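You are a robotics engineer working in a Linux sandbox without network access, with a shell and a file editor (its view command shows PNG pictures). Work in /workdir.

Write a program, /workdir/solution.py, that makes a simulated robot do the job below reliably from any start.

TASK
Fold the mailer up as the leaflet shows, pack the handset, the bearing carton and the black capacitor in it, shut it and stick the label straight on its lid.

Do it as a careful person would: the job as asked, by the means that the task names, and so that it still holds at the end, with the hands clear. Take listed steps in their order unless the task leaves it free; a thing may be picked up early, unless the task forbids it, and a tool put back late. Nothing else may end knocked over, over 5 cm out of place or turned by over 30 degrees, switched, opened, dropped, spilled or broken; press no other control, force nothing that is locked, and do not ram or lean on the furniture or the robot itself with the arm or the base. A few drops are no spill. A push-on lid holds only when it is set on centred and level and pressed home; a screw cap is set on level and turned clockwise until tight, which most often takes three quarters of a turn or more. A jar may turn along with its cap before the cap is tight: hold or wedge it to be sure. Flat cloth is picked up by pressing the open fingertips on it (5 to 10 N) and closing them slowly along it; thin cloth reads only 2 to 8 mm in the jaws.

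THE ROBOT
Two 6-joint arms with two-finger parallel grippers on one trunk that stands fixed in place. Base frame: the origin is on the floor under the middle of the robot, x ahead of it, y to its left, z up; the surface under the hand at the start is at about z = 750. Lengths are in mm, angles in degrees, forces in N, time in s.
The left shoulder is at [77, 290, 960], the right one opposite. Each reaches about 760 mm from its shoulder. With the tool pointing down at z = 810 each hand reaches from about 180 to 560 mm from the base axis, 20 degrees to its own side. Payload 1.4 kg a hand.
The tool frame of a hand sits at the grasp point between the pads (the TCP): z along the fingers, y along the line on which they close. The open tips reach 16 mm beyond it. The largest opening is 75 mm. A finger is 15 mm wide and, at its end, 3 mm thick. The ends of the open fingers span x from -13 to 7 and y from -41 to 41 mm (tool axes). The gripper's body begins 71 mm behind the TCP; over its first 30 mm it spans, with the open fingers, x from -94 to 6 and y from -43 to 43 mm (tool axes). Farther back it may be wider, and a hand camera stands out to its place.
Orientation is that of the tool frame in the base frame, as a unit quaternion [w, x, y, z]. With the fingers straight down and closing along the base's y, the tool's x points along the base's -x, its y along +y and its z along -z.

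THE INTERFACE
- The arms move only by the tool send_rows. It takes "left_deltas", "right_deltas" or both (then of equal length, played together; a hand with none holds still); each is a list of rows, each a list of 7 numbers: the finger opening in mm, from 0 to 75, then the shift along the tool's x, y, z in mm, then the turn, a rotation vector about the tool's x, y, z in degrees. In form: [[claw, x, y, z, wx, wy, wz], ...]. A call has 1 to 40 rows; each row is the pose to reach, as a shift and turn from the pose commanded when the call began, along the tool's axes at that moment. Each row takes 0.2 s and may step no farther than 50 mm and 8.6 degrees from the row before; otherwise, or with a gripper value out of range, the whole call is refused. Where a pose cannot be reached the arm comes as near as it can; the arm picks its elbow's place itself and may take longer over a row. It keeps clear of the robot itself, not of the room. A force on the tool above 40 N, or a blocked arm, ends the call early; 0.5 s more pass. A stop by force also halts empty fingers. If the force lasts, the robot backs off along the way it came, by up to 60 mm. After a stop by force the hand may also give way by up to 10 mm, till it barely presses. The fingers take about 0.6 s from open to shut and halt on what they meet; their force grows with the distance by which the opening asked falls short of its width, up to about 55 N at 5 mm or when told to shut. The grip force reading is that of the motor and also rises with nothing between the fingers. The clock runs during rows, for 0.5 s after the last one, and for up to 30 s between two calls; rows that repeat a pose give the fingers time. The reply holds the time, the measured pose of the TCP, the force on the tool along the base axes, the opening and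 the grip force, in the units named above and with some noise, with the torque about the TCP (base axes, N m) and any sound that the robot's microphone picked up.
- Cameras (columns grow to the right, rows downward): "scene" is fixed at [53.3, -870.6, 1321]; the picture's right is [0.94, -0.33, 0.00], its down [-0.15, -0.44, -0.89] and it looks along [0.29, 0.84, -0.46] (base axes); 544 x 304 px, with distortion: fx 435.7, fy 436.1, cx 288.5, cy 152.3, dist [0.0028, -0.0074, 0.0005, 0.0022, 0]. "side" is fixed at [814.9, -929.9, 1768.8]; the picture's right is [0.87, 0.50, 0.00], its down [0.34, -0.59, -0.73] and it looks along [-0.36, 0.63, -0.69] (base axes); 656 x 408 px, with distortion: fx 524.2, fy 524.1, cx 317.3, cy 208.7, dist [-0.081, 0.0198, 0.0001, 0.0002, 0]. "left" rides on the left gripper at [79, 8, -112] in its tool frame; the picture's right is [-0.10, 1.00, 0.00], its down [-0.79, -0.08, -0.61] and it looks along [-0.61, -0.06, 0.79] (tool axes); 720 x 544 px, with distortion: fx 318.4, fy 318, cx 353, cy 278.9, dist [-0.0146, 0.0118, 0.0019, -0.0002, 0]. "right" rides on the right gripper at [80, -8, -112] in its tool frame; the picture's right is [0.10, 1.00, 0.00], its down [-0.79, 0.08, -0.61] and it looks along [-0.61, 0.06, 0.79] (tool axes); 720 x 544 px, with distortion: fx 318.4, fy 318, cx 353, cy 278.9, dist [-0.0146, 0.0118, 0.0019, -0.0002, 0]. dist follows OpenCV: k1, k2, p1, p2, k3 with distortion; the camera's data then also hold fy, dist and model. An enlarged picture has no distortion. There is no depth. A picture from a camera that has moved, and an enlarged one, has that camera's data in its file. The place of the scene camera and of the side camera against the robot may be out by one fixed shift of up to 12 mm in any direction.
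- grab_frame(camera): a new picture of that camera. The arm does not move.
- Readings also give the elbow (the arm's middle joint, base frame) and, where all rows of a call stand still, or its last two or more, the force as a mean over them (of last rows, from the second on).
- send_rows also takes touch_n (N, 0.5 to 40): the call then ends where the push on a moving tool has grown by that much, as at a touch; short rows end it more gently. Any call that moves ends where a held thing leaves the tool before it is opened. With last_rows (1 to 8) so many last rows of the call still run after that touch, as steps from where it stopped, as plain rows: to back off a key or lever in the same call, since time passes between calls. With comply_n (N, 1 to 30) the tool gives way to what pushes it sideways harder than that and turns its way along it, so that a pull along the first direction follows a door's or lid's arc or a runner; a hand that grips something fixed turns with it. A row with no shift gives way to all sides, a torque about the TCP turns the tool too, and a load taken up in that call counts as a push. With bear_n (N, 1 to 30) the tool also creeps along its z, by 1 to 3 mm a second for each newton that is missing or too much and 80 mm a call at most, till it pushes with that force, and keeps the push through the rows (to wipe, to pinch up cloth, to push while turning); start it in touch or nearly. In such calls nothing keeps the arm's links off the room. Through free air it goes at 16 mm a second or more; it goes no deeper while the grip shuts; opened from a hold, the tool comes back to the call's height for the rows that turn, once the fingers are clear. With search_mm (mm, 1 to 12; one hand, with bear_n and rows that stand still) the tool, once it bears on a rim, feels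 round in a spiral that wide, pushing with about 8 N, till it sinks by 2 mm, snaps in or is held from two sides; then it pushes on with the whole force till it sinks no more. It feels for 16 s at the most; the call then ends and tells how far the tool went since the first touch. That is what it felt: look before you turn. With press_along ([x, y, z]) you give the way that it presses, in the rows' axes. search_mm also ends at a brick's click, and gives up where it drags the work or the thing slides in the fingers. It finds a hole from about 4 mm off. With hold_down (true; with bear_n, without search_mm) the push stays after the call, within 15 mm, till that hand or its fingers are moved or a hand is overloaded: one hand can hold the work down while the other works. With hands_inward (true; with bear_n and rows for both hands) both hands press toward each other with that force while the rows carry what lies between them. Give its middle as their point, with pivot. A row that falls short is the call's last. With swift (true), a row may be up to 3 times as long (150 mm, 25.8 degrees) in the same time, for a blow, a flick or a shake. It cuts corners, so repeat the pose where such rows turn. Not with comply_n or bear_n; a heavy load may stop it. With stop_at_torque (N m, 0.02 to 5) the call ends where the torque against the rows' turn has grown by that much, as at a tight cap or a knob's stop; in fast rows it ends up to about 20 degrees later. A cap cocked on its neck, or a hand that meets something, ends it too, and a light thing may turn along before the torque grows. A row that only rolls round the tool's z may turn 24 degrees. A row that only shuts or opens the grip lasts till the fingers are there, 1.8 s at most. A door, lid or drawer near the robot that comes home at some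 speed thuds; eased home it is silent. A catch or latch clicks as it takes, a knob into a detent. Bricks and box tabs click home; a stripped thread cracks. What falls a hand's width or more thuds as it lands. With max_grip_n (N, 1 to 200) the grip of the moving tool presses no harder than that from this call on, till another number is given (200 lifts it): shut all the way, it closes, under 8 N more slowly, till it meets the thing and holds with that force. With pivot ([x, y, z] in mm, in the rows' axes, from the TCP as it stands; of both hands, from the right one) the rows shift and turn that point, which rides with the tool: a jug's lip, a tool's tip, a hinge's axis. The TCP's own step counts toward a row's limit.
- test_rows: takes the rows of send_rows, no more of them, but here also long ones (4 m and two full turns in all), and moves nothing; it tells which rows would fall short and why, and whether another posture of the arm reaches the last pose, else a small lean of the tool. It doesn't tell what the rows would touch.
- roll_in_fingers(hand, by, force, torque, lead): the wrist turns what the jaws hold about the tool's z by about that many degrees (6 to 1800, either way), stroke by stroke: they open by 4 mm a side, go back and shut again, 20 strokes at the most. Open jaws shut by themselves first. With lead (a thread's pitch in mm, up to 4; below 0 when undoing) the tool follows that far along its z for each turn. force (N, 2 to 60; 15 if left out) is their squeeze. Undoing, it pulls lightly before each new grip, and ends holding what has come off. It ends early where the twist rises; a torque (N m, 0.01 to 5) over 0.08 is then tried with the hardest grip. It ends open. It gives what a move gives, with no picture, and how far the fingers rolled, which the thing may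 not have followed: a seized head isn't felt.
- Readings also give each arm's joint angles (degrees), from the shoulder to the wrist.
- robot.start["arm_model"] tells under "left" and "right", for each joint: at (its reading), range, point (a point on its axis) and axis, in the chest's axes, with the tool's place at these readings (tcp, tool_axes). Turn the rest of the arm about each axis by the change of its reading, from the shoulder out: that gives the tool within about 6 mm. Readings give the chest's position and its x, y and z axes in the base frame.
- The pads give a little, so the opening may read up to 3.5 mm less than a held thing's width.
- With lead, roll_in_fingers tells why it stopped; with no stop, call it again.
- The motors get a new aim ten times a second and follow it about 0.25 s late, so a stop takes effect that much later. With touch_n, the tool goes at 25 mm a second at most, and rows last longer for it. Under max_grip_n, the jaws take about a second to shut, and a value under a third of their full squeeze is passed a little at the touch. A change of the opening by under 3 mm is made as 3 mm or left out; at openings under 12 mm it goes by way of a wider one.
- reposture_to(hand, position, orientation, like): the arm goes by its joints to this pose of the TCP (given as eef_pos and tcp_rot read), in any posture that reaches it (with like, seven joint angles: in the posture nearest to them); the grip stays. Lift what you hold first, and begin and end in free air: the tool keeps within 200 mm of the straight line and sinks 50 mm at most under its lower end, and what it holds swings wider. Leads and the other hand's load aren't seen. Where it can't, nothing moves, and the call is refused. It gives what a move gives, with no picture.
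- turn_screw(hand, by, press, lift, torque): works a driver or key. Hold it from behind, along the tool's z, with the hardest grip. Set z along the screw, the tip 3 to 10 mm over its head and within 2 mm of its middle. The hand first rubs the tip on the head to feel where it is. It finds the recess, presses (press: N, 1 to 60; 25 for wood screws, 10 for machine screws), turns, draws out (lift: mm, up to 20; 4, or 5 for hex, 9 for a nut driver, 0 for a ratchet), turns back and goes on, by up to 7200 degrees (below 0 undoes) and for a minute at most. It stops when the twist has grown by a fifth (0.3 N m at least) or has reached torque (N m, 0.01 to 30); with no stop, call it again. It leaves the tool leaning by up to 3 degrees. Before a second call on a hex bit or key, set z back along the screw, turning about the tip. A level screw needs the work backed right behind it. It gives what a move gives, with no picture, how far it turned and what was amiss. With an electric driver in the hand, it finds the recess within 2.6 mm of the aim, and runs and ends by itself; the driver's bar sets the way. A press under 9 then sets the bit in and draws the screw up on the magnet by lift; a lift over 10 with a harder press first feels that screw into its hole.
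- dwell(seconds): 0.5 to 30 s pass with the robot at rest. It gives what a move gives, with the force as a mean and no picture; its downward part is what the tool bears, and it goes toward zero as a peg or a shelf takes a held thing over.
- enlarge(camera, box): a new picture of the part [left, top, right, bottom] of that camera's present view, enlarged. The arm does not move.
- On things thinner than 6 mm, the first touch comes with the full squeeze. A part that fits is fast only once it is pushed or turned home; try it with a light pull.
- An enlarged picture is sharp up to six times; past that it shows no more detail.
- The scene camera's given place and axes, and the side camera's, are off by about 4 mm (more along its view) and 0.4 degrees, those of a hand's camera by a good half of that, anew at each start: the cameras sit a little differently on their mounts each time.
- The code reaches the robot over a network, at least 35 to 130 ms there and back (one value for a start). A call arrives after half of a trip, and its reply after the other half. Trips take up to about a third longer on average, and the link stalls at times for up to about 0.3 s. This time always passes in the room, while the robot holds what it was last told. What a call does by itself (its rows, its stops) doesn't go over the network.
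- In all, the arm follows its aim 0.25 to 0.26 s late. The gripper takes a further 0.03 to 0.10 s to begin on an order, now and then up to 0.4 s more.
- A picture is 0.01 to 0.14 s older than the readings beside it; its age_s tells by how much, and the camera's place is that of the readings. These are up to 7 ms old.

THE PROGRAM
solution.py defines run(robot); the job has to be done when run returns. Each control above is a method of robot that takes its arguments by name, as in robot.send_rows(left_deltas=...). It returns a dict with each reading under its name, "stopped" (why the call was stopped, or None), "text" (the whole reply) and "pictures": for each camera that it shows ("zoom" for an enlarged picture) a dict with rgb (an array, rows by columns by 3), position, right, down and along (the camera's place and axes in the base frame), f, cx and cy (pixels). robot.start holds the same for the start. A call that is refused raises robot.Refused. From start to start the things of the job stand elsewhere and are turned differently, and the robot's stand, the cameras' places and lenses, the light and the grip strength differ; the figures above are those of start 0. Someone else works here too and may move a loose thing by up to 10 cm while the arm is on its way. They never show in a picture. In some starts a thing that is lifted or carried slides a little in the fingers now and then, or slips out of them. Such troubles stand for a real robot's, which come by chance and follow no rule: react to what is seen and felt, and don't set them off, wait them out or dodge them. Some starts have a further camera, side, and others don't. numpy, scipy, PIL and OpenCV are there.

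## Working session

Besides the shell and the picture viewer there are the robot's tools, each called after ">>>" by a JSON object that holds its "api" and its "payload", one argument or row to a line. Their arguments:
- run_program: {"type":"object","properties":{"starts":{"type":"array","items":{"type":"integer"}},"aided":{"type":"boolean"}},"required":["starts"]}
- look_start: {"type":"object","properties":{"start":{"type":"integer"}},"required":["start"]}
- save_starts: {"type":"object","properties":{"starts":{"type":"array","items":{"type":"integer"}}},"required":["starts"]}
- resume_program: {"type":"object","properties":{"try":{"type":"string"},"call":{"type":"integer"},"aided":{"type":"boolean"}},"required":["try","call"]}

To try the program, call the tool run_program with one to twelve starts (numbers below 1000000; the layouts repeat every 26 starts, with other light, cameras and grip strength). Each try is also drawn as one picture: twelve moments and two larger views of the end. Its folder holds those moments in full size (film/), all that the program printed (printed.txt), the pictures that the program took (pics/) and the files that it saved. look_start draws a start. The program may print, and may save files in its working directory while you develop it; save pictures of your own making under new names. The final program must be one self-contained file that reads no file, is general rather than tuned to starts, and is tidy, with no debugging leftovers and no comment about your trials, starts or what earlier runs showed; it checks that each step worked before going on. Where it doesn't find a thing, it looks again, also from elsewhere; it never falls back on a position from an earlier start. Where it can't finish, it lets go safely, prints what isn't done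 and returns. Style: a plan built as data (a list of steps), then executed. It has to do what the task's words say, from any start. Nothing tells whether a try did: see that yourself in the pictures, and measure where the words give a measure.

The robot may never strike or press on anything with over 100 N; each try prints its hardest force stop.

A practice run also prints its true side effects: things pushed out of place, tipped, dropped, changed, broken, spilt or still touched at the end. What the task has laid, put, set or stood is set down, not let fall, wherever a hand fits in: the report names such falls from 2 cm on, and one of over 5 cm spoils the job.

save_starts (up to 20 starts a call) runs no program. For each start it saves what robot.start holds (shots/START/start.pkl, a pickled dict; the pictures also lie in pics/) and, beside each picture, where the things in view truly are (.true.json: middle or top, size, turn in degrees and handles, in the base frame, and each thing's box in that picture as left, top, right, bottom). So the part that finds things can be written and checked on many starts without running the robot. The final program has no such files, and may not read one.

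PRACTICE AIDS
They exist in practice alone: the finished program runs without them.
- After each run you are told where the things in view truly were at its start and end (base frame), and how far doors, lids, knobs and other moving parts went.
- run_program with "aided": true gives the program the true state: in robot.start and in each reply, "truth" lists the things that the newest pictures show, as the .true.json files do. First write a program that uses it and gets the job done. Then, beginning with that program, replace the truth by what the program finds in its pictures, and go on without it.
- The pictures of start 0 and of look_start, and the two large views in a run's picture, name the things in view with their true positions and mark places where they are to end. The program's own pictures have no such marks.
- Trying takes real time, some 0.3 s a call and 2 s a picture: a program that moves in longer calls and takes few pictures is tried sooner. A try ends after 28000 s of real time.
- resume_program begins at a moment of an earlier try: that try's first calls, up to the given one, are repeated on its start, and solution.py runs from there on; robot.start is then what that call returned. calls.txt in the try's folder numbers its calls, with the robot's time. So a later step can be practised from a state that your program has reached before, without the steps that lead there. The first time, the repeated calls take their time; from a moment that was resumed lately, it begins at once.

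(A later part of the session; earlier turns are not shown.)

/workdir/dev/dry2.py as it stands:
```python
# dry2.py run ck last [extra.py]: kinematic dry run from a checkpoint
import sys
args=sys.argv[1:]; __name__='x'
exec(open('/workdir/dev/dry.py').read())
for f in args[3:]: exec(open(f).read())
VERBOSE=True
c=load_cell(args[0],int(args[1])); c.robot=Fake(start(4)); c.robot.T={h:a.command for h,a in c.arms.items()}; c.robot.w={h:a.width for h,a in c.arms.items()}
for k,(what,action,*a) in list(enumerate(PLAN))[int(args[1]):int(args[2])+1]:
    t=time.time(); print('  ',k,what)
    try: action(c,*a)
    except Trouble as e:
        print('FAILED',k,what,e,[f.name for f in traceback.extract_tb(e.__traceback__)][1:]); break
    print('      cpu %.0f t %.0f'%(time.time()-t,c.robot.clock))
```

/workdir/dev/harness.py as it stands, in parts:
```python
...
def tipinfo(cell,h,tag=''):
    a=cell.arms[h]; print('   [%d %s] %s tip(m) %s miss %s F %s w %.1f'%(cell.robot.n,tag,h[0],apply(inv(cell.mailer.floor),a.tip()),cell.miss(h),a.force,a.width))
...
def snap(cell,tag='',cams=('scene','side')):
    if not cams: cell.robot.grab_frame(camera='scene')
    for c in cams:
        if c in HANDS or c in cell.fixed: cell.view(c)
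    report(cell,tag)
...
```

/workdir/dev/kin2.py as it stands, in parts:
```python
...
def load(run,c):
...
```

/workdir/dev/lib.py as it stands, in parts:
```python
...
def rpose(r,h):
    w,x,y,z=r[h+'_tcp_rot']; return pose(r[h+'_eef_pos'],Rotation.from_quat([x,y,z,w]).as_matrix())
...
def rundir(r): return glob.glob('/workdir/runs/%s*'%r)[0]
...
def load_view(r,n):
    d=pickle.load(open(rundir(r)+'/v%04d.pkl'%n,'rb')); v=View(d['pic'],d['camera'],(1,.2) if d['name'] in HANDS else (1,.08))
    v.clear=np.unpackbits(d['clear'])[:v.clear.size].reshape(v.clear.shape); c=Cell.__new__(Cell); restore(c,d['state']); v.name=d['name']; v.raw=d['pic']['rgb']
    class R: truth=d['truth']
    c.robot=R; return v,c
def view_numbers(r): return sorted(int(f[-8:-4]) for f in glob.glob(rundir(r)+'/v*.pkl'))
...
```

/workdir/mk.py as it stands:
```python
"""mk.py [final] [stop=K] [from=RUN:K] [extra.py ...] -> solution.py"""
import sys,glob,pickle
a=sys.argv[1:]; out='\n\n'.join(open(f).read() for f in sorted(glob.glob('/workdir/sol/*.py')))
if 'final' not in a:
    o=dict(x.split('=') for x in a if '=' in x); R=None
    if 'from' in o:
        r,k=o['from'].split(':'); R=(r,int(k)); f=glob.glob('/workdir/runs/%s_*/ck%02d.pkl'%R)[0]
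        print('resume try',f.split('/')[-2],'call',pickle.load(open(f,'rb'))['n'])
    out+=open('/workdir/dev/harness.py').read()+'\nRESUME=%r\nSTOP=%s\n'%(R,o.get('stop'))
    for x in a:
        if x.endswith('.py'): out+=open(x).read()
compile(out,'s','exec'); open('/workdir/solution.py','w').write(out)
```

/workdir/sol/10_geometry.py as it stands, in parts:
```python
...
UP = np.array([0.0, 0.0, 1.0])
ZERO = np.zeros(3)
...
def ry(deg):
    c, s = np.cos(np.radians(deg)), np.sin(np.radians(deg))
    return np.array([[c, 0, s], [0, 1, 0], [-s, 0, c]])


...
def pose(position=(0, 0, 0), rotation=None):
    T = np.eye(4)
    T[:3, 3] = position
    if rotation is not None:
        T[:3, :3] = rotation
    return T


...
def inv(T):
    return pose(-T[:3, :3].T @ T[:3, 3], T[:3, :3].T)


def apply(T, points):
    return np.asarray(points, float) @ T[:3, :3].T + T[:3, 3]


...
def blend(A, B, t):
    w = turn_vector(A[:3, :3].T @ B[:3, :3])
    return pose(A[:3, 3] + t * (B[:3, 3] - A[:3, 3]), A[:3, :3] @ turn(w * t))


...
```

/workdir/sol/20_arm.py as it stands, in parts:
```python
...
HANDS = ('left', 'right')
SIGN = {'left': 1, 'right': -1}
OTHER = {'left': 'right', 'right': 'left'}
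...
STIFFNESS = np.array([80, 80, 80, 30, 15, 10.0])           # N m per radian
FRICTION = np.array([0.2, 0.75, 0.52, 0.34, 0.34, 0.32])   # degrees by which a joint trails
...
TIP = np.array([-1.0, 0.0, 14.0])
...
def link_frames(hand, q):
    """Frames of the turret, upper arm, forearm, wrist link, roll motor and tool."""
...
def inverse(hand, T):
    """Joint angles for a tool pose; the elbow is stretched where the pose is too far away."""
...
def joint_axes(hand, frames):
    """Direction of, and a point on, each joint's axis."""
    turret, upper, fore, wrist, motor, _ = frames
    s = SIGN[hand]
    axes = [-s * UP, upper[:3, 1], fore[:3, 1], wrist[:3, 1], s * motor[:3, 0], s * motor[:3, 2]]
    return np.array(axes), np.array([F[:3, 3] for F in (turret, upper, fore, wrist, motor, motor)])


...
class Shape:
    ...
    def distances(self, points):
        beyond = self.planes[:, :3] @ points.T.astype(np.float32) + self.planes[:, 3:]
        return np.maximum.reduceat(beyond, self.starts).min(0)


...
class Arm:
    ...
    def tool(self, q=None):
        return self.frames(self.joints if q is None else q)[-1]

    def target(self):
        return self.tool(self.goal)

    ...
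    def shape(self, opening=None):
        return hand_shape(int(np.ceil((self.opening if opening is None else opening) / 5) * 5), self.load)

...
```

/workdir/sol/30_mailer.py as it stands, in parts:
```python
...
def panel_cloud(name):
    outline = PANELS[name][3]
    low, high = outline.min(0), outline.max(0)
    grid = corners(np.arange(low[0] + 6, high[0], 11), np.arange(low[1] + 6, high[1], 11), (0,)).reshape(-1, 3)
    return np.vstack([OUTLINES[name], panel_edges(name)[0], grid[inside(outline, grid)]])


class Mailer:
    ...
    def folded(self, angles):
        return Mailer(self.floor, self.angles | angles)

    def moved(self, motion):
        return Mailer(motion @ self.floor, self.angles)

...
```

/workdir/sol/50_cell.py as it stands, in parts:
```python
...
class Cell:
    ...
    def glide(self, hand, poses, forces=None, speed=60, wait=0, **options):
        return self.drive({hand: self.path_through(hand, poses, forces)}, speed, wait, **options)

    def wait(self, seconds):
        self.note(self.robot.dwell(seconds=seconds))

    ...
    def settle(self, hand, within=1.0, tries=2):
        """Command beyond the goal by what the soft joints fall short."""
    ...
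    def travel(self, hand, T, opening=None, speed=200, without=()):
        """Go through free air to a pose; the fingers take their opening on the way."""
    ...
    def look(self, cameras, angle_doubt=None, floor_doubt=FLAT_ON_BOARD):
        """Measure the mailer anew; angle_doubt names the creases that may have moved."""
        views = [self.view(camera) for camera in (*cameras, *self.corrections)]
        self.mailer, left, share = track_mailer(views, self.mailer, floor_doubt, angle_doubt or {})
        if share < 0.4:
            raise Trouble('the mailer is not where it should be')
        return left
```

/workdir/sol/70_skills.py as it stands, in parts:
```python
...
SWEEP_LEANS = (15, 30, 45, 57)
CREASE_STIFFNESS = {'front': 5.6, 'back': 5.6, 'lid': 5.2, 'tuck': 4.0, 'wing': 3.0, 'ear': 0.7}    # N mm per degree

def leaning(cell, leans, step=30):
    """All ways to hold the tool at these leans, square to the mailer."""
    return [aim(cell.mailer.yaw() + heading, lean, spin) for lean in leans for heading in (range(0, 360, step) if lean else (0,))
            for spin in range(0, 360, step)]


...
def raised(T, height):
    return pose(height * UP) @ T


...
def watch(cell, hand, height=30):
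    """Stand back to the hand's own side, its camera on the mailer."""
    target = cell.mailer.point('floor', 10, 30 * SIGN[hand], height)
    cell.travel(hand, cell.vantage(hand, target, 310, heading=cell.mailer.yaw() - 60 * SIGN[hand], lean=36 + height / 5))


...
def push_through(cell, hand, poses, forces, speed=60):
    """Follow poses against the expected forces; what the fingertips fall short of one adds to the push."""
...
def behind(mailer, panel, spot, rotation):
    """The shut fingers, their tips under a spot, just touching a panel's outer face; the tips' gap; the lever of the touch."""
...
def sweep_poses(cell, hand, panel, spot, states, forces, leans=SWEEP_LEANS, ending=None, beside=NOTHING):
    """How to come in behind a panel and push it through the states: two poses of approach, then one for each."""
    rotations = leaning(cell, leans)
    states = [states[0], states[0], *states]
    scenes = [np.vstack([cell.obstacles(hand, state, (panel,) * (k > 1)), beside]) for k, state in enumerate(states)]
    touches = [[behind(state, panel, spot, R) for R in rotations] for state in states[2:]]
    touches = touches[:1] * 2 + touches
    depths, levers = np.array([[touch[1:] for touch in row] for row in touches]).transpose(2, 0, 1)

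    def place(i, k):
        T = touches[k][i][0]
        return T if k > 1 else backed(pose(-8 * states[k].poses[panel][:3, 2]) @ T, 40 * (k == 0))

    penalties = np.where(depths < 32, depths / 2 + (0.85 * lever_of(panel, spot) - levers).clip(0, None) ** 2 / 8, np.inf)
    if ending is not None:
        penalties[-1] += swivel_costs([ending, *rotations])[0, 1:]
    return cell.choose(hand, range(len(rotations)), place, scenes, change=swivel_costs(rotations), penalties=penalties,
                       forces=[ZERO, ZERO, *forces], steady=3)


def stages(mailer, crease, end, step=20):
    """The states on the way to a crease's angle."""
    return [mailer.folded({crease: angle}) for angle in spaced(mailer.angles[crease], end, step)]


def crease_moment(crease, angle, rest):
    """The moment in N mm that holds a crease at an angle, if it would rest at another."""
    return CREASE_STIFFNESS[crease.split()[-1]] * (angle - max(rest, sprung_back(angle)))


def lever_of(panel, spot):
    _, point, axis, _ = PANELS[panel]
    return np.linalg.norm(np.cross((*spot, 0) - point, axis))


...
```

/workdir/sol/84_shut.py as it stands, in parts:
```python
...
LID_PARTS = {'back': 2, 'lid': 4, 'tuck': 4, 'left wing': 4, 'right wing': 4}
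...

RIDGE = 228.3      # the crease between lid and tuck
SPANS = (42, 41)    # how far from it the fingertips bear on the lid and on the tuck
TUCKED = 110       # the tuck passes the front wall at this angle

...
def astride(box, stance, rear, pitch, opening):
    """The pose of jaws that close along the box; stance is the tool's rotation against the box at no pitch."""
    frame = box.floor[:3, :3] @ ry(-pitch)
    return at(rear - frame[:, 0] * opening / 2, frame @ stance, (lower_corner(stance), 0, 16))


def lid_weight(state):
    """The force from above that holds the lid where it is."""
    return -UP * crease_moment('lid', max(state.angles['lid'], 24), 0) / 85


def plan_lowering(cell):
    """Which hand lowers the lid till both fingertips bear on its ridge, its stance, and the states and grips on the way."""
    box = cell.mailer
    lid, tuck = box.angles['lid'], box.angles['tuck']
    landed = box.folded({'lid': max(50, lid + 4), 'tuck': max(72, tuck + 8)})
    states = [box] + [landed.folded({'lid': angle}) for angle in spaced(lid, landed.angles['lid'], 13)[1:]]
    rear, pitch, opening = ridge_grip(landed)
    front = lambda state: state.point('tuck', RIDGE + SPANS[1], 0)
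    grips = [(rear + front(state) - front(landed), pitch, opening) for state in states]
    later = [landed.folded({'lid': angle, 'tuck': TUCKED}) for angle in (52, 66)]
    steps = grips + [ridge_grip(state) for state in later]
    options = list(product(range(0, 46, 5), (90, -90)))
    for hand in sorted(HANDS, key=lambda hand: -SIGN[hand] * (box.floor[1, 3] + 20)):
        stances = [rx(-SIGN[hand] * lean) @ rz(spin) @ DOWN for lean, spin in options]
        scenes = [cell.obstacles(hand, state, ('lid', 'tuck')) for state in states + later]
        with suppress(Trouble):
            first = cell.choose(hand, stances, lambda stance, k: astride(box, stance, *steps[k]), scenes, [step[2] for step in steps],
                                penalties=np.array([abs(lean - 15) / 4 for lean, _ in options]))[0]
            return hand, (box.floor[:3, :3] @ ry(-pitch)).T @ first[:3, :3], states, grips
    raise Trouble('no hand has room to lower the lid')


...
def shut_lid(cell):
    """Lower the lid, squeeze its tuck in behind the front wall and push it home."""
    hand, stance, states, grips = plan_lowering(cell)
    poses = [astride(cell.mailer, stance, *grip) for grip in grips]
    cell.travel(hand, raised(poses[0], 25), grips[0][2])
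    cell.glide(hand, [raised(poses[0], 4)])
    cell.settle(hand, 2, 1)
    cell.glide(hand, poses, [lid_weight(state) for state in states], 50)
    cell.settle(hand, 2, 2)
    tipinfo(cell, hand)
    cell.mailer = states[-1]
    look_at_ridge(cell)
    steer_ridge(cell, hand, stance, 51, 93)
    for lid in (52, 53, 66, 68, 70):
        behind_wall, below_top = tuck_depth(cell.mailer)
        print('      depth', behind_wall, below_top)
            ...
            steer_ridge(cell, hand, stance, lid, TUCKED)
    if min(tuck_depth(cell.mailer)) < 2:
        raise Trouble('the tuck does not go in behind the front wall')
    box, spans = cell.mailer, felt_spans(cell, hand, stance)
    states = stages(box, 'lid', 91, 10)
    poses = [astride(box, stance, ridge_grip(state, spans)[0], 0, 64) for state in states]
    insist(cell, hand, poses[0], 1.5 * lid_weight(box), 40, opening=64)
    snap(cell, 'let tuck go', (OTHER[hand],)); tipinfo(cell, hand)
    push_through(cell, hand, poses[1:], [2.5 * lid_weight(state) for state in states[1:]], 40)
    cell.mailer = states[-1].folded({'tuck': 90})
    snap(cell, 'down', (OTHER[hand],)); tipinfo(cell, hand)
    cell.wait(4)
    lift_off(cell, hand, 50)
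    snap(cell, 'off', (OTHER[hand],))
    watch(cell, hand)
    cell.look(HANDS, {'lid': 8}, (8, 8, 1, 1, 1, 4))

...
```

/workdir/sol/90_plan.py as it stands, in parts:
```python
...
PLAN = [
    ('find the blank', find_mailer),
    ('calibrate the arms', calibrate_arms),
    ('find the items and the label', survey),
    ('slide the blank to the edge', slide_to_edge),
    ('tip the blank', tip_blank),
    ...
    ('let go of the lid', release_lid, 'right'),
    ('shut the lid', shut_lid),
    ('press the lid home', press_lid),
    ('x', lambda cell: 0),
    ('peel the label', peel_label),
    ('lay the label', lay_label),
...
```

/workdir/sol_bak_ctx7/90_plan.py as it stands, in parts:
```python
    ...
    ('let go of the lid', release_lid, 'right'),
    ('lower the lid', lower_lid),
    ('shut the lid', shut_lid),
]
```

View /workdir/dev/m.png

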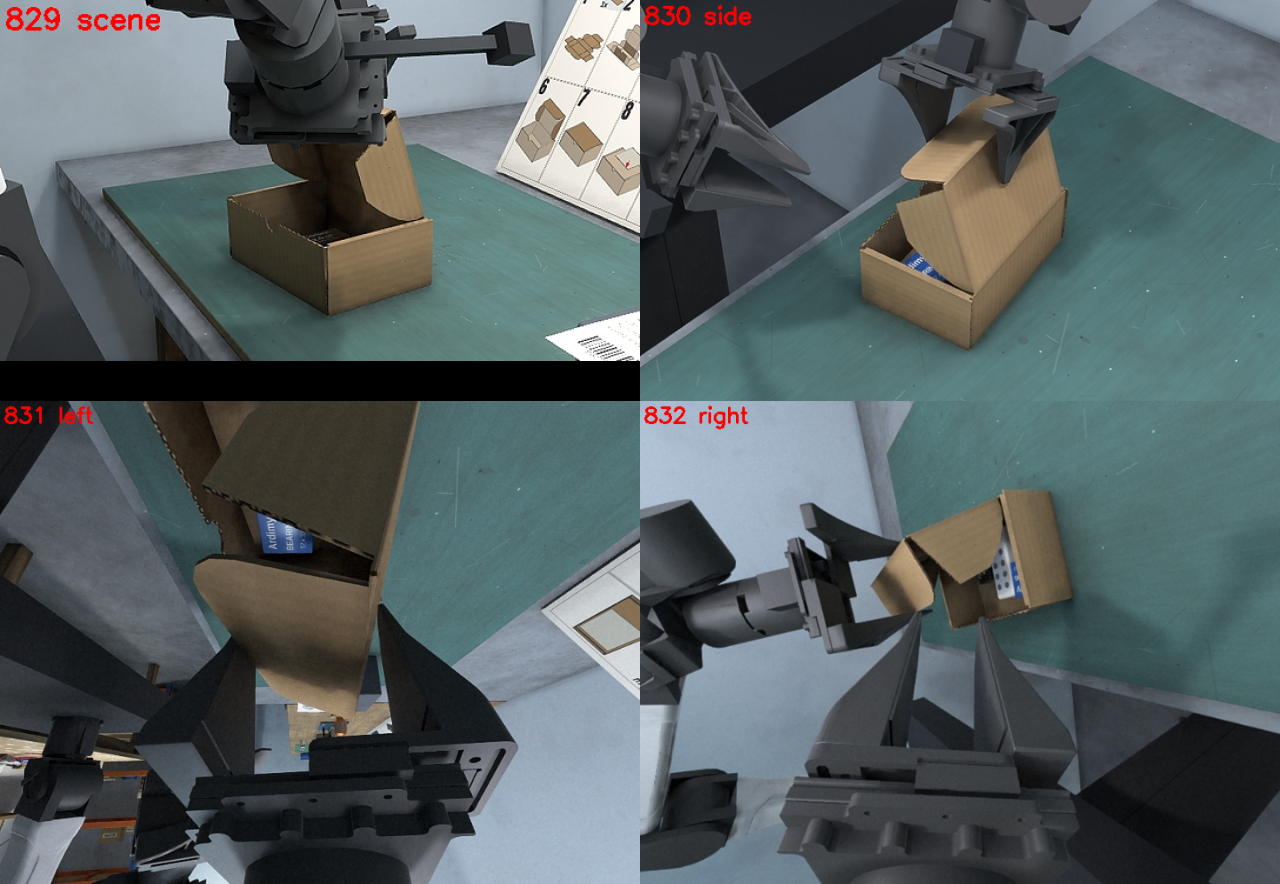

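```bash
cd /workdir && cat > dev/lg.py <<'E'
exec(open('/workdir/dev/lib.py').read())
r=sys.argv[1]; L=pickle.load(open(rundir(r)+'/log.pkl','rb')); h=sys.argv[2]
c=load_view(r,view_numbers(r)[-1])[1]; a=c.arms[h]
for n,l in L:
    if len(sys.argv)>3 and not int(sys.argv[3])<=n<=int(sys.argv[4]): continue
    q=inverse(h,rpose(l,h)); print(n,'t%.0f'%l['clock'],apply(inv(c.mailer.floor),apply(a.tool(q),TIP)),'q',q,'F',l[h+'_ft_force'],'w',l[h+'_gripper_width'],l[h+'_grip_force'])
print('goal',a.goal,'lead',a.lead,'tip goal',apply(inv(c.mailer.floor),apply(a.target(),TIP)))
E
python3 dev/lg.py 070 left; tail -12 runs/070_start4/calls.txt | cut -c1-200; sed -n 150,200p sol/20_arm.py
```

```text
822 t790 [ 77.  -18.4 220.7] q [ 22.5  50.9  27.8  83.6  66.  -54.4] F [2.1, -0.6, -0.1] w 68.2 0.0
824 t791 [ 53.8  -4.6 194.3] q [ 22.5  47.6  39.4  82.2  65.8 -54.2] F [5.1, -2.1, 1.9] w 68.2 0.1
826 t792 [ 51.1  -4.2 195.8] q [ 22.6  46.8  40.6  81.9  65.7 -54.4] F [6.1, -2.6, 2.2] w 68.2 0.2
828 t796 [ -3.6  -6.6 129.2] q [ 27.9  26.3  89.3  46.1  68.8 -49.1] F [2.4, 0.6, 3.7] w 68.2 1.8
goal [ 28.7  27.5  90.4  48.6  66.9 -47.6] lead [ 0.   0.4  0.3  0.1  0.2 -0. ] tip goal [-26.7  -4.5 115.5]
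821 787.3 s test_rows
822 789.5 s send_rows
823 789.6 s test_rows
824 790.9 s send_rows
825 791.0 s test_rows
826 792.1 s send_rows
827 792.2 s test_rows
828 796.0 s send_rows
829 796.1 s enlarge
830 796.3 s enlarge
831 796.4 s grab_frame
832 796.6 s grab_frame
        self.width = 75.0
        self.force = np.zeros(3)
        self.load = ()

    def foot(self):
        tilt = rx(self.errors[9]) @ ry(self.errors[10])
        return pose(self.errors[6:9]) @ about((60, 300 * SIGN[self.hand], 900), tilt)

    def frames(self, q):
        """True link frames at these readings."""
        foot = self.foot()
        return [foot @ F for F in link_frames(self.hand, q + self.errors[:6] + sag(self.hand, q))]

    def tool(self, q=None):
        return self.frames(self.joints if q is None else q)[-1]

    def target(self):
        return self.tool(self.goal)

    def tip(self):
        return apply(self.tool(), TIP)

    def camera(self, q=None):
        return self.tool(q) @ pose(self.errors[11:14]) @ self.mount @ pose(rotation=turn(self.errors[14:17]))

    def readings_for(self, T):
        """The joint readings at which the tool truly has this pose."""
        q = inverse(self.hand, inv(self.foot()) @ T) - self.errors[:6]
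        return q - sag(self.hand, q)

    def lead_for(self, T, force):
        """How far the joints must be sent beyond a pose for the fingertips to push with a force."""
        return np.degrees(joint_torques(self.hand, self.readings_for(T), force) / STIFFNESS)

    def row_to(self, T, opening):
        step = inv(self.command) @ T
        return [float(v) for v in (opening, *step[:3, 3], *turn_vector(step[:3, :3]))]

    def shape(self, opening=None):
        return hand_shape(int(np.ceil((self.opening if opening is None else opening) / 5) * 5), self.load)

    def carries(self, points):
        self.load = tuple(map(tuple, apply(inv(self.target()), points)))

    def cloud(self, q=None, opening=None):
        frames = self.frames(self.joints if q is None else q)
        shell = corners((-23, 23), (-23, 23), (-23, 23))
        return np.vstack([apply(frames[-1], self.shape(opening).cloud)] + [shell + c for c in link_spheres(frames)])
```

```bash
cd /workdir && cat > /tmp/a.py <<'E'
exec(open('/workdir/dev/lib.py').read())
c=load_view('070',832)[1]; a=c.arms['left']; h='left'
qc=inverse(h,a.command); d=qc-a.joints; print(qc,a.joints,d,a.heading)
fr=link_frames(h,a.joints); ax,o=joint_axes(h,fr); tip=apply(fr[-1],TIP)
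J=np.c_[np.cross(ax,tip-o)/1000,ax]
for k in (0,0.7,1):
    tau=np.radians(d-k*FRICTION*np.sign(d))*STIFFNESS
    w=np.linalg.solve(J,tau); R=c.mailer.floor[:3,:3]; print(k,'F',w[:3]@R,'M',w[3:]@R*1000, 'F only',np.linalg.lstsq(J[:,:3]/np.sqrt(STIFFNESS)[:,None],tau/np.sqrt(STIFFNESS),rcond=None)[0]@R)
m=c.mailer.folded({'lid':16.4,'tuck':93.1,'back':91.2}).moved(pose((-2,0,0)))
sh=a.shape(68); 
for n in ('lid','tuck','left wing','right wing'):
    P=apply(m.poses[n],panel_cloud(n)); L=apply(inv(a.tool()),P); D=sh.distances(L); i=D.argmin(); print(n,D[i],L[i],panel_cloud(n)[i])
E
python3 /tmp/a.py
```

```text
[ 28.8  27.4  91.1  48.5  67.3 -47.5] [ 27.9  26.3  89.3  46.1  68.8 -49.1] [ 1.   1.1  1.7  2.4 -1.5  1.6] [ 1. -1.  1. -1.  1.  1.]
0 F [-6.2  0.9 -3.6] M [-145.8 -289.2  161. ] F only [-5.2  0.6 -3.1]
0.7 F [-6.1  1.3 -2. ] M [-165.4 -376.8  169.8] F only [-4.8  1.  -1.5]
1 F [-6.   1.5 -1.3] M [-173.8 -414.4  173.5] F only [-4.6  1.2 -0.7]
lid 0.49741364 [-0.4 34.5 11.9] [190.   -5.5   0. ]
tuck 4.730528 [  8.6 -30.3 -10.6] [285.   12.8   0. ]
left wing 39.584625 [ 59.8  24.  -53.4] [223.3  77.5   0. ]
right wing 56.590523 [-79.   24.5  15.6] [223.3 -77.5   0. ]
```

View /workdir/runs/070_start4/film.png

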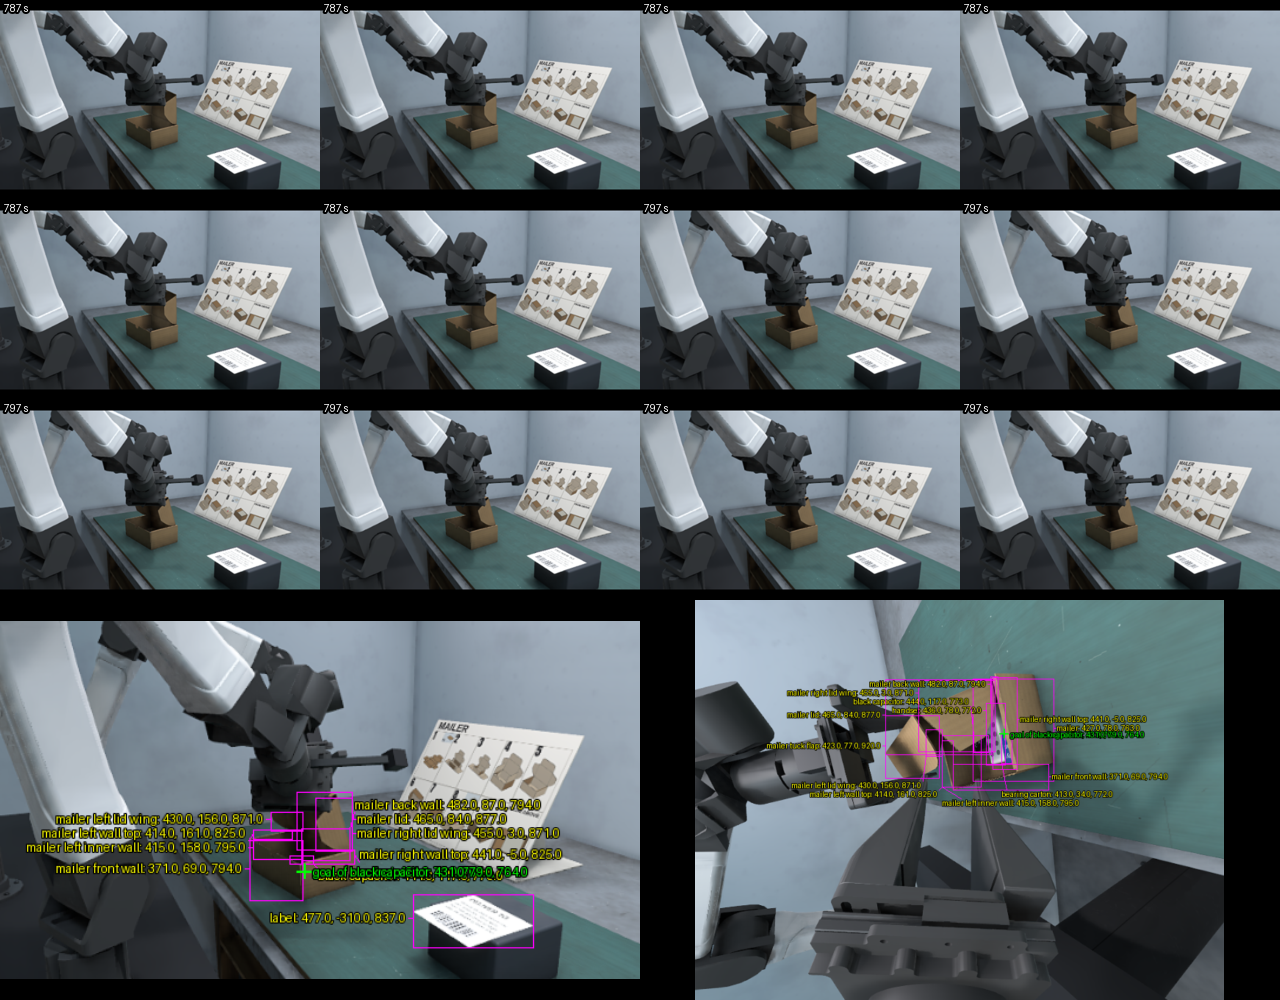

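```bash
cd /workdir && cat > exp/e30.py <<'E'
def exp(cell):
    hand, stance, states, grips = plan_lowering(cell)
    poses = [astride(cell.mailer, stance, *grip) for grip in grips]
    cell.travel(hand, raised(poses[0], 25), grips[0][2])
    cell.glide(hand, [raised(poses[0], 4)])
    cell.settle(hand, 2, 1)
    snap(cell,'0',('right',)); tipinfo(cell,hand)
    for k in range(4):
        for sh in (0.5,1):
            cell.glide(hand, [blend(poses[k],poses[k+1],sh)], lid_weight(states[k]), 50)
            snap(cell,'%d %s'%(k,sh),('right',)); tipinfo(cell,hand)
PLAN[35]=('exp',exp)
E
python3 mk.py from=068:35 stop=36 exp/e30.py
```

```text
resume try 068_start4 call 820
```

>>> {"api": "resume_program", "payload": {
  "try": "068_start4",
  "call": 820,
  "aided": true
}}

```text
start 4: the program ran to its end; ended at 804 s after 31 calls; force stops 0; side effects: post box lid is still touched; post box flap is still touched; picture: runs/071_start4/film.png
truly, at the start (base frame, mm): mailer middle [437.0, 10.0, 763.0], turned -90.0 degrees; handset middle [420.0, 396.0, 770.0], turned -44.0 degrees; mailer inside top [441.0, 10.0, 764.0], turned -90.0 degrees; bearing carton middle [320.0, 214.0, 770.0], turned 106.0 degrees; black capacitor middle [486.0, 304.0, 771.0], turned -36.0 degrees; label middle [477.0, -310.0, 837.0], turned -90.0 degrees; mailer right front ear middle [352.0, -98.0, 763.0], turned to -0.0 degrees (shut 90.0, open 0.0); mailer front wall middle [350.0, 10.0, 763.0], turned to 0.0 degrees (shut 90.0, open 0.0); mailer left front ear middle [352.0, 118.0, 763.0], turned to -0.0 degrees (shut 90.0, open 0.0); mailer left inner wall middle [437.0, 193.0, 763.0], turned to -0.0 degrees (shut 90.0, open 0.0); mailer left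 wall top middle [437.0, 160.0, 763.0], turned to -0.0 degrees (shut 90.0, open 0.0); mailer left outer wall middle [437.0, 127.0, 763.0], turned to 0.0 degrees (shut 90.0, open 0.0); mailer right outer wall middle [437.0, -107.0, 763.0], turned to 0.0 degrees (shut 90.0, open 0.0); mailer right wall top middle [437.0, -140.0, 763.0], turned to -0.0 degrees (shut 90.0, open 0.0); mailer right inner wall middle [437.0, -173.0, 763.0], turned to -0.0 degrees (shut 90.0, open 0.0); mailer left back ear middle [522.0, 118.0, 763.0], turned to 0.0 degrees (shut 90.0, open 0.0)
truly, at the end (base frame, mm): mailer middle [411.0, 74.0, 763.0], turned -81.0 degrees; handset middle [401.0, 70.0, 772.0], turned -82.0 degrees; mailer inside top [415.0, 75.0, 764.0], turned -81.0 degrees; bearing carton middle [402.0, 28.0, 772.0], turned 101.0 degrees; black capacitor middle [409.0, 110.0, 773.0], turned 8.0 degrees; label middle [477.0, -310.0, 837.0], turned -90.0 degrees; mailer lid middle [454.0, 81.0, 879.0], turned to 9.8 degrees (shut 90.0, open 0.0); mailer tuck flap middle [417.0, 75.0, 939.0], turned to 65.9 degrees (shut 90.0, open 0.0); mailer left lid wing middle [419.0, 153.0, 876.0], turned to 91.7 degrees (shut 90.0, open 0.0); mailer right lid wing middle [444.0, 0.0, 876.0], turned to 88.3 degrees (shut 90.0, open 0.0); mailer left wall top middle [397.0, 157.0, 825.0], turned to 81.9 degrees (shut 90.0, open 0.0); mailer back wall middle [465.0, 83.0, 794.0], turned to 91.2 degrees (shut 90.0, open 0.0); mailer right wall top middle [424.0, -9.0, 825.0], turned to 87.7 degrees (shut 90.0, open 0.0); mailer front wall middle [354.0, 65.0, 794.0], turned to 87.2 degrees (shut 90.0, open 0.0); mailer left inner wall middle [398.0, 154.0, 795.0], turned to 97.3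 degrees (shut 90.0, open 0.0); mailer left outer wall middle [397.0, 159.0, 794.0], turned to 89.6 degrees (shut 90.0, open 0.0)
truly, parts that move: mailer right front ear turns from 90 (shut) to 0 (open) degrees: -0 at the start, -0 to 89.5 on the way, 89.5 at the end; mailer front wall turns from 90 (shut) to 0 (open) degrees: 0 at the start, 0 to 87.2 on the way, 87.2 at the end; mailer left front ear turns from 90 (shut) to 0 (open) degrees: -0 at the start, -0 to 89.5 on the way, 89.5 at the end; mailer left inner wall turns from 90 (shut) to 0 (open) degrees: -0 at the start, -0 to 97.4 on the way, 97.3 at the end; mailer left wall top turns from 90 (shut) to 0 (open) degrees: -0 at the start, -0 to 81.9 on the way, 81.9 at the end; mailer left outer wall turns from 90 (shut) to 0 (open) degrees: 0 at the start, 0 to 89.6 on the way, 89.6 at the end; mailer right outer wall turns from 90 (shut) to 0 (open) degrees: 0 at the start, 0 to 89.6 on the way, 89.6 at the end; mailer right wall top turns from 90 (shut) to 0 (open) degrees: -0 at the start, -0 to 87.7 on the way, 87.7 at the end
== 35 exp (call 820)
   [827 t792 0] M [422.8  75.8 760.9] yaw 8.8 (true [422.8  77.  763. ] 9 tilt 0) front 86/? back 89/89 lid 3/3 tuck 61/63 LW 93/92 RW 89/88
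   [827 ] l tip(m) [ 51.5  -3.7 195.9] miss [ 0.2 -0.9  0.6] F [ 3.4 -1.6  1.6] w 68.2
   [830 t793 0 0.5] M [422.8  75.8 760.9] yaw 8.8 (true [422.8  77.  763. ] 9 tilt 0) front 86/? back 89/89 lid 3/7 tuck 61/81 LW 93/92 RW 89/88
   [830 ] l tip(m) [ 39.2  -3.5 178.9] miss [-0.8 -1.2  4.4] F [ 7.2 -2.6  2.7] w 68.2
   [833 t795 0 1] M [422.8  75.8 760.9] yaw 8.8 (true [422.8  77.  763. ] 9 tilt 0) front 86/87 back 89/90 lid 3/12 tuck 61/84 LW 93/92 RW 89/88
   [833 ] l tip(m) [ 26.2  -3.2 170.3] miss [-1.1 -1.5  3.8] F [ 2.  -0.7  1.3] w 68.2
   [836 t796 1 0.5] M [422.8  75.8 760.9] yaw 8.8 (true [422.8  77.  763. ] 9 tilt 0) front 86/87 back 89/91 lid 3/15 tuck 61/86 LW 93/92 RW 89/88
   [836 ] l tip(m) [ 16.1  -3.4 163.2] miss [-1.6 -1.4  3. ] F [ 3.2 -0.3  1.2] w 68.2
   [839 t798 1 1] M [422.8  75.8 760.9] yaw 8.8 (true [422.8  77.  763. ] 9 tilt 0) front 86/87 back 89/91 lid 3/16 tuck 61/90 LW 93/92 RW 89/88
   [839 ] l tip(m) [  5.8  -3.  155.9] miss [-1.7 -1.8  2.4] F [ 3.6 -0.2  1.4] w 68.2
   [842 t799 2 0.5] M [422.8  75.8 760.9] yaw 8.8 (true [422.8  77.  763. ] 9 tilt 0) front 86/87 back 89/91 lid 3/14 tuck 61/80 LW 93/92 RW 89/88
   [842 ] l tip(m) [ -0.3  -3.4 147.7] miss [-4.4 -1.8  0.6] F [3.  0.2 1.7] w 68.4
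   [845 t801 2 1] M [422.8  75.8 760.9] yaw 8.8 (true [405.8  72.  763. ] 9 tilt 0) front 86/87 back 89/91 lid 3/6 tuck 61/63 LW 93/92 RW 89/88
   [845 ] l tip(m) [ -5.5  -2.5 138.7] miss [-7.8 -3.3 -0.2] F [0.5 0.8 0.1] w 68.4
   [848 t802 3 0.5] M [422.8  75.8 760.9] yaw 8.8 (true [405.8  72.  763. ] 9 tilt 0) front 86/87 back 89/91 lid 3/9 tuck 61/64 LW 93/92 RW 89/88
   [848 ] l tip(m) [ -9.5  -3.3 128.4] miss [-10.4  -2.9  -1.3] F [ 3.1 -0.5  1.5] w 68.4
   [851 t803 3 1] M [422.8  75.8 760.9] yaw 8.8 (true [404.8  72.  763. ] 9 tilt 0) front 86/87 back 89/91 lid 3/10 tuck 61/66 LW 93/92 RW 89/88
   [851 ] l tip(m) [-10.5  -5.9 120.5] miss [-16.2  -1.2  -4.8] F [5.2 0.1 3.4] w 68.6
   [851 t803 real 51 cpu 1] M [422.8  75.8 760.9] yaw 8.8 (true [404.8  72.  763. ] 9 tilt 0) front 86/87 back 89/91 lid 3/10 tuck 61/66 LW 93/92 RW 89/88
```

```bash
cd /workdir && grep -A6 '== 29\|== 30' runs/068_start4/printed.txt | cut -c1-600 | head -16; python3 - <<'E'
s=open('sol/70_skills.py').read()
s=s.replace('''    """How to come in behind a panel and push it through the states: two poses of approach, then one for each."""
    rotations = leaning(cell, leans)
    states = [states[0], states[0], *states]
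''','''    """How to come in behind a panel and push it through the states, at one spot or at one for each.

    Two poses of approach come first.
    """
    rotations = leaning(cell, leans)
    spots = np.broadcast_to(spot, (len(states), 2))[[0, 0, *range(len(states))]]
    states = [states[0], states[0], *states]
''')
s=s.replace("touches = [[behind(state, panel, spot, R) for R in rotations] for state in states[2:]]","touches = [[behind(state, panel, spot, R) for R in rotations] for state, spot in zip(states[2:], spots[2:])]")
s=s.replace("    penalties = np.where(depths < 32, depths / 2 + (0.85 * lever_of(panel, spot) - levers).clip(0, None) ** 2 / 8, np.inf)",
"    wanted = np.array([[0.85 * lever_of(panel, spot)] for spot in spots])\n    penalties = np.where(depths < 32, depths / 2 + (wanted - levers).clip(0, None) ** 2 / 8, np.inf)")
s=s.replace("'lid': 5.2","'lid': 6.0")
open('sol/70_skills.py','w').write(s)
s=open('sol/84_shut.py').read()
s=s.replace('''RIDGE = 228.3''','''def lid_hands(cell):
    return sorted(HANDS, key=lambda hand: -SIGN[hand] * (cell.mailer.floor[1, 3] + 20))


def lower_lid(cell):
    """Press the lid down till it keeps half of the fold; the fingertips rub toward its hinge, so that the box stays put."""
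    hand, box = lid_hands(cell)[0], cell.mailer
    states = stages(box, 'lid', 78, 15)
    angles = np.array([state.angles['lid'] for state in states])
    levers, slopes = np.interp(angles, (0, 45), (102, 70)), np.minimum(angles + 38, 90)
    forces = [box.floor[:3, :3] @ ry(-slope) @ (-crease_moment('lid', angle, angles[0]), 0, 0) / lever / np.cos(np.radians(slope - angle))
              for angle, lever, slope in zip(angles, levers, slopes)]
    poses = sweep_poses(cell, hand, 'lid', [(118 + lever, 0) for lever in levers], states, forces, (0, 15, 30, 45))
    cell.travel(hand, poses[0], 0)
    cell.glide(hand, poses[1:3])
    for T, force in zip(poses[3:-1], forces[1:]):
        cell.glide(hand, [T], force, 40)
        snap(cell, 'low', ()); tipinfo(cell, hand)
    push_through(cell, hand, poses[-1:], forces[-1:], 40)
    snap(cell, 'low', (OTHER[hand],)); tipinfo(cell, hand)
    cell.wait(5)
    cell.mailer = box.folded({'lid': 42})
    cell.glide(hand, [raised(poses[-1], 75)], ZERO, 50)
    watch(cell, hand, 70)
    cell.look(HANDS, LID_PARTS | {'lid': 10}, (10, 10, 0.3, 0.2, 0.2, 4))


RIDGE = 228.3''')
s=s.replace("SPANS = (42, 41) ","SPANS = (42, 39) ")
s=s.replace("landed = box.folded({'lid': max(50, lid + 4), 'tuck': max(72, tuck + 8)})","landed = box.folded({'lid': max(52, lid + 4), 'tuck': max(78, tuck + 8)})")
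s=s.replace("    for hand in sorted(HANDS, key=lambda hand: -SIGN[hand] * (box.floor[1, 3] + 20)):\n","    for hand in lid_hands(cell):\n")
s=s.replace("-UP * crease_moment('lid', max(state.angles['lid'], 24), 0) / 85","-UP * crease_moment('lid', state.angles['lid'], 40) / 70")
s=s.replace("[lid_weight(state) for state in states], 50)","[ZERO] + [lid_weight(state) for state in states[1:]], 40)")
s=s.replace("[2.5 * lid_weight(state) for state in states[1:]]","[1.5 * lid_weight(state) for state in states[1:]]")
s=s.replace("TUCKED = 110 ","TUCKED = 108 ")
open('sol/84_shut.py','w').write(s)
s=open('sol/90_plan.py').read()
s=s.replace("""    ('shut the lid', shut_lid),
    ('press the lid home', press_lid),
    ('x', lambda cell: 0),
""","""    ('lower the lid', lower_lid),
    ('shut the lid', shut_lid),
    ('press the lid home', press_lid),
""")
open('sol/90_plan.py','w').write(s)
E
OMP_NUM_THREADS=1 python3 dev/dry2.py 068 35 37 2>&1 | tail -30; python3 mk.py from=068:35 stop=38
```

```text
== 29 fold the tuck in (call 677)
      push 1.4 +0.2 [-2.6  0.1  4.4]      push 2.1 +0.5 [-4.1 -0.2  3.1]      push 2.1 +1.5 [-9.1 -0.9 -1.2]      push 2.1 +2.2 [-7.3 -0.6  0.7]      push 2.5 +3.4 [-14.1  -1.9  -3.4]      push 2.5 +4.3 [-12.6  -1.8  -1.7]      push 3.1 +1.4 [ 2.9  5.1 17.2]      push 3.1 -1.5 [ 5.   6.5 17.6]      push 3.7 -2.6 [-0.3  1.6  5.9]      push 3.7 -3.6 [0.3 0.8 5.3]      push 3.7 -3.7 [ 0.8 -0.7  3.6]
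   [705 t684 pushed] M [424.5  77.7 762.3] yaw 9.2 (true [422.8  77.  763. ] 9 tilt 0) front 86/? back 88/88 lid 6/6 tuck 102/108
   [714 t693 real 158 cpu 3] M [422.9  76.5 761.3] yaw 8.9 (true [422.8  77.  763. ] 9 tilt 0) front 86/87 back 88/88 lid 7/6 tuck 62/63
== 30 fold the right wing in (call 714)
      push 1.4 +0.1 [-0.9 -1.1  2.9]      push 1.8 -0.5 [ 2.7 -1.9  4. ]      push 1.8 -0.4 [0.5 0.7 2.4]      push 2.4 -0.8 [ 2.5 -0.8  1.5]      push 3.0 -1.2 [ 1.9 -1.1  1.6]      push 3.5 -1.6 [ 0.6 -0.9  0.9]      push 4.1 -1.8 [-0.6  0.1  0.7]      push 4.7 -2.3 [-2.9  2.1 -0.6]
   [736 t711 pushed] M [422.9  76.5 761.3] yaw 8.9 (true [423.8  77.  763. ] 9 tilt 0) front 86/? back 88/? lid 7/5 tuck 62/63 RW 156/152
   [745 t721 real 143 cpu 3] M [423.2  76.4 761.1] yaw 9.1 (true [423.8  77.  763. ] 9 tilt 0) front 86/? back 89/88 lid 5/5 tuck 62/63 RW 90/88
== 31 let go of the lid (call 745)
   [757 t730 real 25 cpu 1] M [422.3  75.3 761.3] yaw 9.1 (true [422.8  77.  763. ] 9 tilt 0) front 86/? back 90/? tuck 62/63 RW 89/88
== 32 hold the lid (call 757)
   35 lower the lid
     l h-81 l30 s150 r24 m25 | h-81 l30 s150 r15 m33 | h-81 l30 s150 r11 m33 | h-111 l30 s180 r15 m14 | h-111 l30 s180 r19 m21 | h-111 l30 s180 r25 m26 | h-111 l30 s180 r27 m31 | h-111 l30 s180 r27 m34
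      push 2.8 +0.0 [0. 0. 0.]
      cpu 2 t 25
   36 shut the lid
     l h-91 l15 s10 r30 m28 | h-91 l15 s10 r30 m35 | h-45 l19 s-37 r25 m52 | h-23 l29 s-61 r19 m50
      spans [42.  39.1] 63.98359556331487 (np.float64(-2.008805036716495), np.float64(64.00589116416054))
      offset [-0.   0.1 -0. ]
      depth -0.4910330707263525 -26.52079815038971
      spans [41.9 39.1] 56.958246139605166 (np.float64(4.095432675243402), np.float64(57.0043185654875))
      offset [-0.1  0.1 -0.1]
      depth 12.029119156488896 -17.303579131778122
      depth 12.029119156488896 -17.303579131778122
      spans [41.9 39.2] 48.96215131849271 (np.float64(12.124604879904847), np.float64(49.02439734597702))
      offset [-0.1  0.2 -0.1]
      depth 11.02455763977466 8.833122428627991
      depth 11.02455763977466 8.833122428627991
      spans [41.8 39.3] 48.96379327149171 (np.float64(26.315150729833807), np.float64(49.03057093458767))
      push 3.9 +0.0 [0. 0. 0.]      push 4.4 +0.0 [0. 0. 0.]      push 4.8 +0.0 [0. 0. 0.]
      cpu 0 t 53
   37 press the lid home
     l h0 l0 s9 r21 m32 | h0 l0 s9 r29 m27
      cpu 2 t 80
resume try 068_start4 call 820
```

>>> {"api": "resume_program", "payload": {
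  "try": "068_start4",
  "call": 820,
  "aided": true
}}

```text
start 4: the program ran to its end; ended at 830 s after 45 calls; force stops 0; side effects: post box lid is still touched; post box flap is still touched; picture: runs/072_start4/film.png
truly, at the start (base frame, mm): mailer middle [437.0, 10.0, 763.0], turned -90.0 degrees; handset middle [420.0, 396.0, 770.0], turned -44.0 degrees; mailer inside top [441.0, 10.0, 764.0], turned -90.0 degrees; bearing carton middle [320.0, 214.0, 770.0], turned 106.0 degrees; black capacitor middle [486.0, 304.0, 771.0], turned -36.0 degrees; label middle [477.0, -310.0, 837.0], turned -90.0 degrees; mailer right front ear middle [352.0, -98.0, 763.0], turned to -0.0 degrees (shut 90.0, open 0.0); mailer front wall middle [350.0, 10.0, 763.0], turned to 0.0 degrees (shut 90.0, open 0.0); mailer left front ear middle [352.0, 118.0, 763.0], turned to -0.0 degrees (shut 90.0, open 0.0); mailer left inner wall middle [437.0, 193.0, 763.0], turned to -0.0 degrees (shut 90.0, open 0.0); mailer left wall top middle [437.0, 160.0, 763.0], turned to -0.0 degrees (shut 90.0, open 0.0); mailer left outer wall middle [437.0, 127.0, 763.0], turned to 0.0 degrees (shut 90.0, open 0.0); mailer right outer wall middle [437.0, -107.0, 763.0], turned to 0.0 degrees (shut 90.0, open 0.0); mailer right wall top middle [437.0, -140.0, 763.0], turned to -0.0 degrees (shut 90.0, open 0.0); mailer right inner wall middle [437.0, -173.0, 763.0], turned to -0.0 degrees (shut 90.0, open 0.0); mailer left back ear middle [522.0, 118.0, 763.0], turned to 0.0 degrees (shut 90.0, open 0.0)
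truly, at the end (base frame, mm): mailer middle [363.0, 63.0, 763.0], turned -73.0 degrees; handset middle [372.0, 63.0, 772.0], turned -76.0 degrees; mailer inside top [367.0, 64.0, 764.0], turned -73.0 degrees; bearing carton middle [361.0, 18.0, 772.0], turned 102.0 degrees; black capacitor middle [379.0, 105.0, 773.0], turned 17.0 degrees; label middle [477.0, -310.0, 837.0], turned -90.0 degrees; mailer tuck flap middle [358.0, 61.0, 920.0], turned to 90.3 degrees (shut 90.0, open 0.0); mailer lid middle [399.0, 74.0, 877.0], turned to 16.9 degrees (shut 90.0, open 0.0); mailer right lid wing middle [401.0, -8.0, 871.0], turned to 88.3 degrees (shut 90.0, open 0.0); mailer left lid wing middle [355.0, 140.0, 871.0], turned to 91.7 degrees (shut 90.0, open 0.0); mailer right wall top middle [388.0, -17.0, 825.0], turned to 87.7 degrees (shut 90.0, open 0.0); mailer left wall top middle [339.0, 143.0, 825.0], turned to 82.0 degrees (shut 90.0, open 0.0); mailer back wall middle [416.0, 79.0, 794.0], turned to 91.2 degrees (shut 90.0, open 0.0); mailer front wall middle [309.0, 46.0, 794.0], turned to 87.2 degrees (shut 90.0, open 0.0); mailer right outer wall middle [389.0, -20.0, 794.0], turned to 89.6 degrees (shut 90.0, open 0.0); mailer left inner wall middle [340.0, 140.0, 795.0], turned to 97.3 degrees (shut 90.0, open 0.0)
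truly, parts that move: mailer right front ear turns from 90 (shut) to 0 (open) degrees: -0 at the start, -0 to 89.5 on the way, 89.5 at the end; mailer front wall turns from 90 (shut) to 0 (open) degrees: 0 at the start, 0 to 87.2 on the way, 87.2 at the end; mailer left front ear turns from 90 (shut) to 0 (open) degrees: -0 at the start, -0 to 89.5 on the way, 89.5 at the end; mailer left inner wall turns from 90 (shut) to 0 (open) degrees: -0 at the start, -0 to 97.4 on the way, 97.3 at the end; mailer left wall top turns from 90 (shut) to 0 (open) degrees: -0 at the start, -0 to 82 on the way, 82 at the end; mailer left outer wall turns from 90 (shut) to 0 (open) degrees: 0 at the start, 0 to 89.6 on the way, 89.6 at the end; mailer right outer wall turns from 90 (shut) to 0 (open) degrees: 0 at the start, 0 to 89.6 on the way, 89.6 at the end; mailer right wall top turns from 90 (shut) to 0 (open) degrees: -0 at the start, -0 to 87.7 on the way, 87.7 at the end
== 35 lower the lid (call 820)
   [830 t799 low] M [422.8  75.8 760.9] yaw 8.8 (true [422.8  77.  763. ] 9 tilt 0) front 86/? back 89/91 lid 3/10 tuck 61/63 LW 93/92 RW 89/88
   [830 ] l tip(m) [ 40.    1.1 147.6] miss [-2.3 -1.4  1.5] F [-3.8  1.  -0.9] w 0.0
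   [833 t801 low] M [422.8  75.8 760.9] yaw 8.8 (true [401.8  74.  763. ] 10 tilt 0) front 86/? back 89/91 lid 3/11 tuck 61/62 LW 93/92 RW 89/88
   [833 ] l tip(m) [ 23.2   3.  123.7] miss [-2.2 -3.3  7.8] F [ 6.2 -1.1  1.1] w 0.0
   [836 t802 low] M [422.8  75.8 760.9] yaw 8.8 (true [382.8  71.  763. ] 8 tilt 0) front 86/? back 89/91 lid 3/6 tuck 61/62 LW 93/92 RW 89/88
   [836 ] l tip(m) [ 12.1   2.9 106. ] miss [-1.9 -3.2  7.3] F [ 4.1 -0.7  0.6] w 0.0
   [839 t804 low] M [422.8  75.8 760.9] yaw 8.8 (true [368.8  67.  763. ] 12 tilt 0) front 86/? back 89/91 lid 3/5 tuck 61/62 LW 93/92 RW 89/88
   [839 ] l tip(m) [ 0.2  2.9 93.2] miss [-1.3 -3.1  6.7] F [ 3.3  0.5 -0.4] w 0.0
      push 2.8 -1.6 [-1.1 -3.5  6.3]      push 2.8 -2.8 [-1.3 -3.   5.9]      push 2.8 -2.8 [-1.3 -1.9  3.6]
   [846 t807 low] M [422.8  75.8 760.9] yaw 8.8 (true [358.8  62.  763. ] 16 tilt 0) front 86/? back 89/91 lid 3/4 tuck 61/62 LW 93/92 RW 89/88
   [846 ] l tip(m) [-7.7  1.7 80.2] miss [-1.3 -1.9  3.6] F [ 1.1  0.5 -0.7] w 0.0
   [855 t818 real 74 cpu 3] M [358.7  62.2 761. ] yaw 15.8 (true [358.8  62.  763. ] 16 tilt 0) front 86/? back 90/? lid 6/4 tuck 60/62 LW 87/92 RW 89/88
== 36 shut the lid (call 855)
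FAILED Trouble('the left hand is held up by something')
  File "solution.py", line 2490, in run
         ~~~~~~^^^^^^^^^^^^
    cell.settle(hand, 2, 2)
  File "solution.py", line 1058, in settle

   [865 t830 fail] M [358.7  62.2 761. ] yaw 15.8 (true [356.8  61.  763. ] 17 tilt 0) front 86/87 back 90/91 lid 6/17 tuck 60/90 LW 87/92 RW 89/88
```

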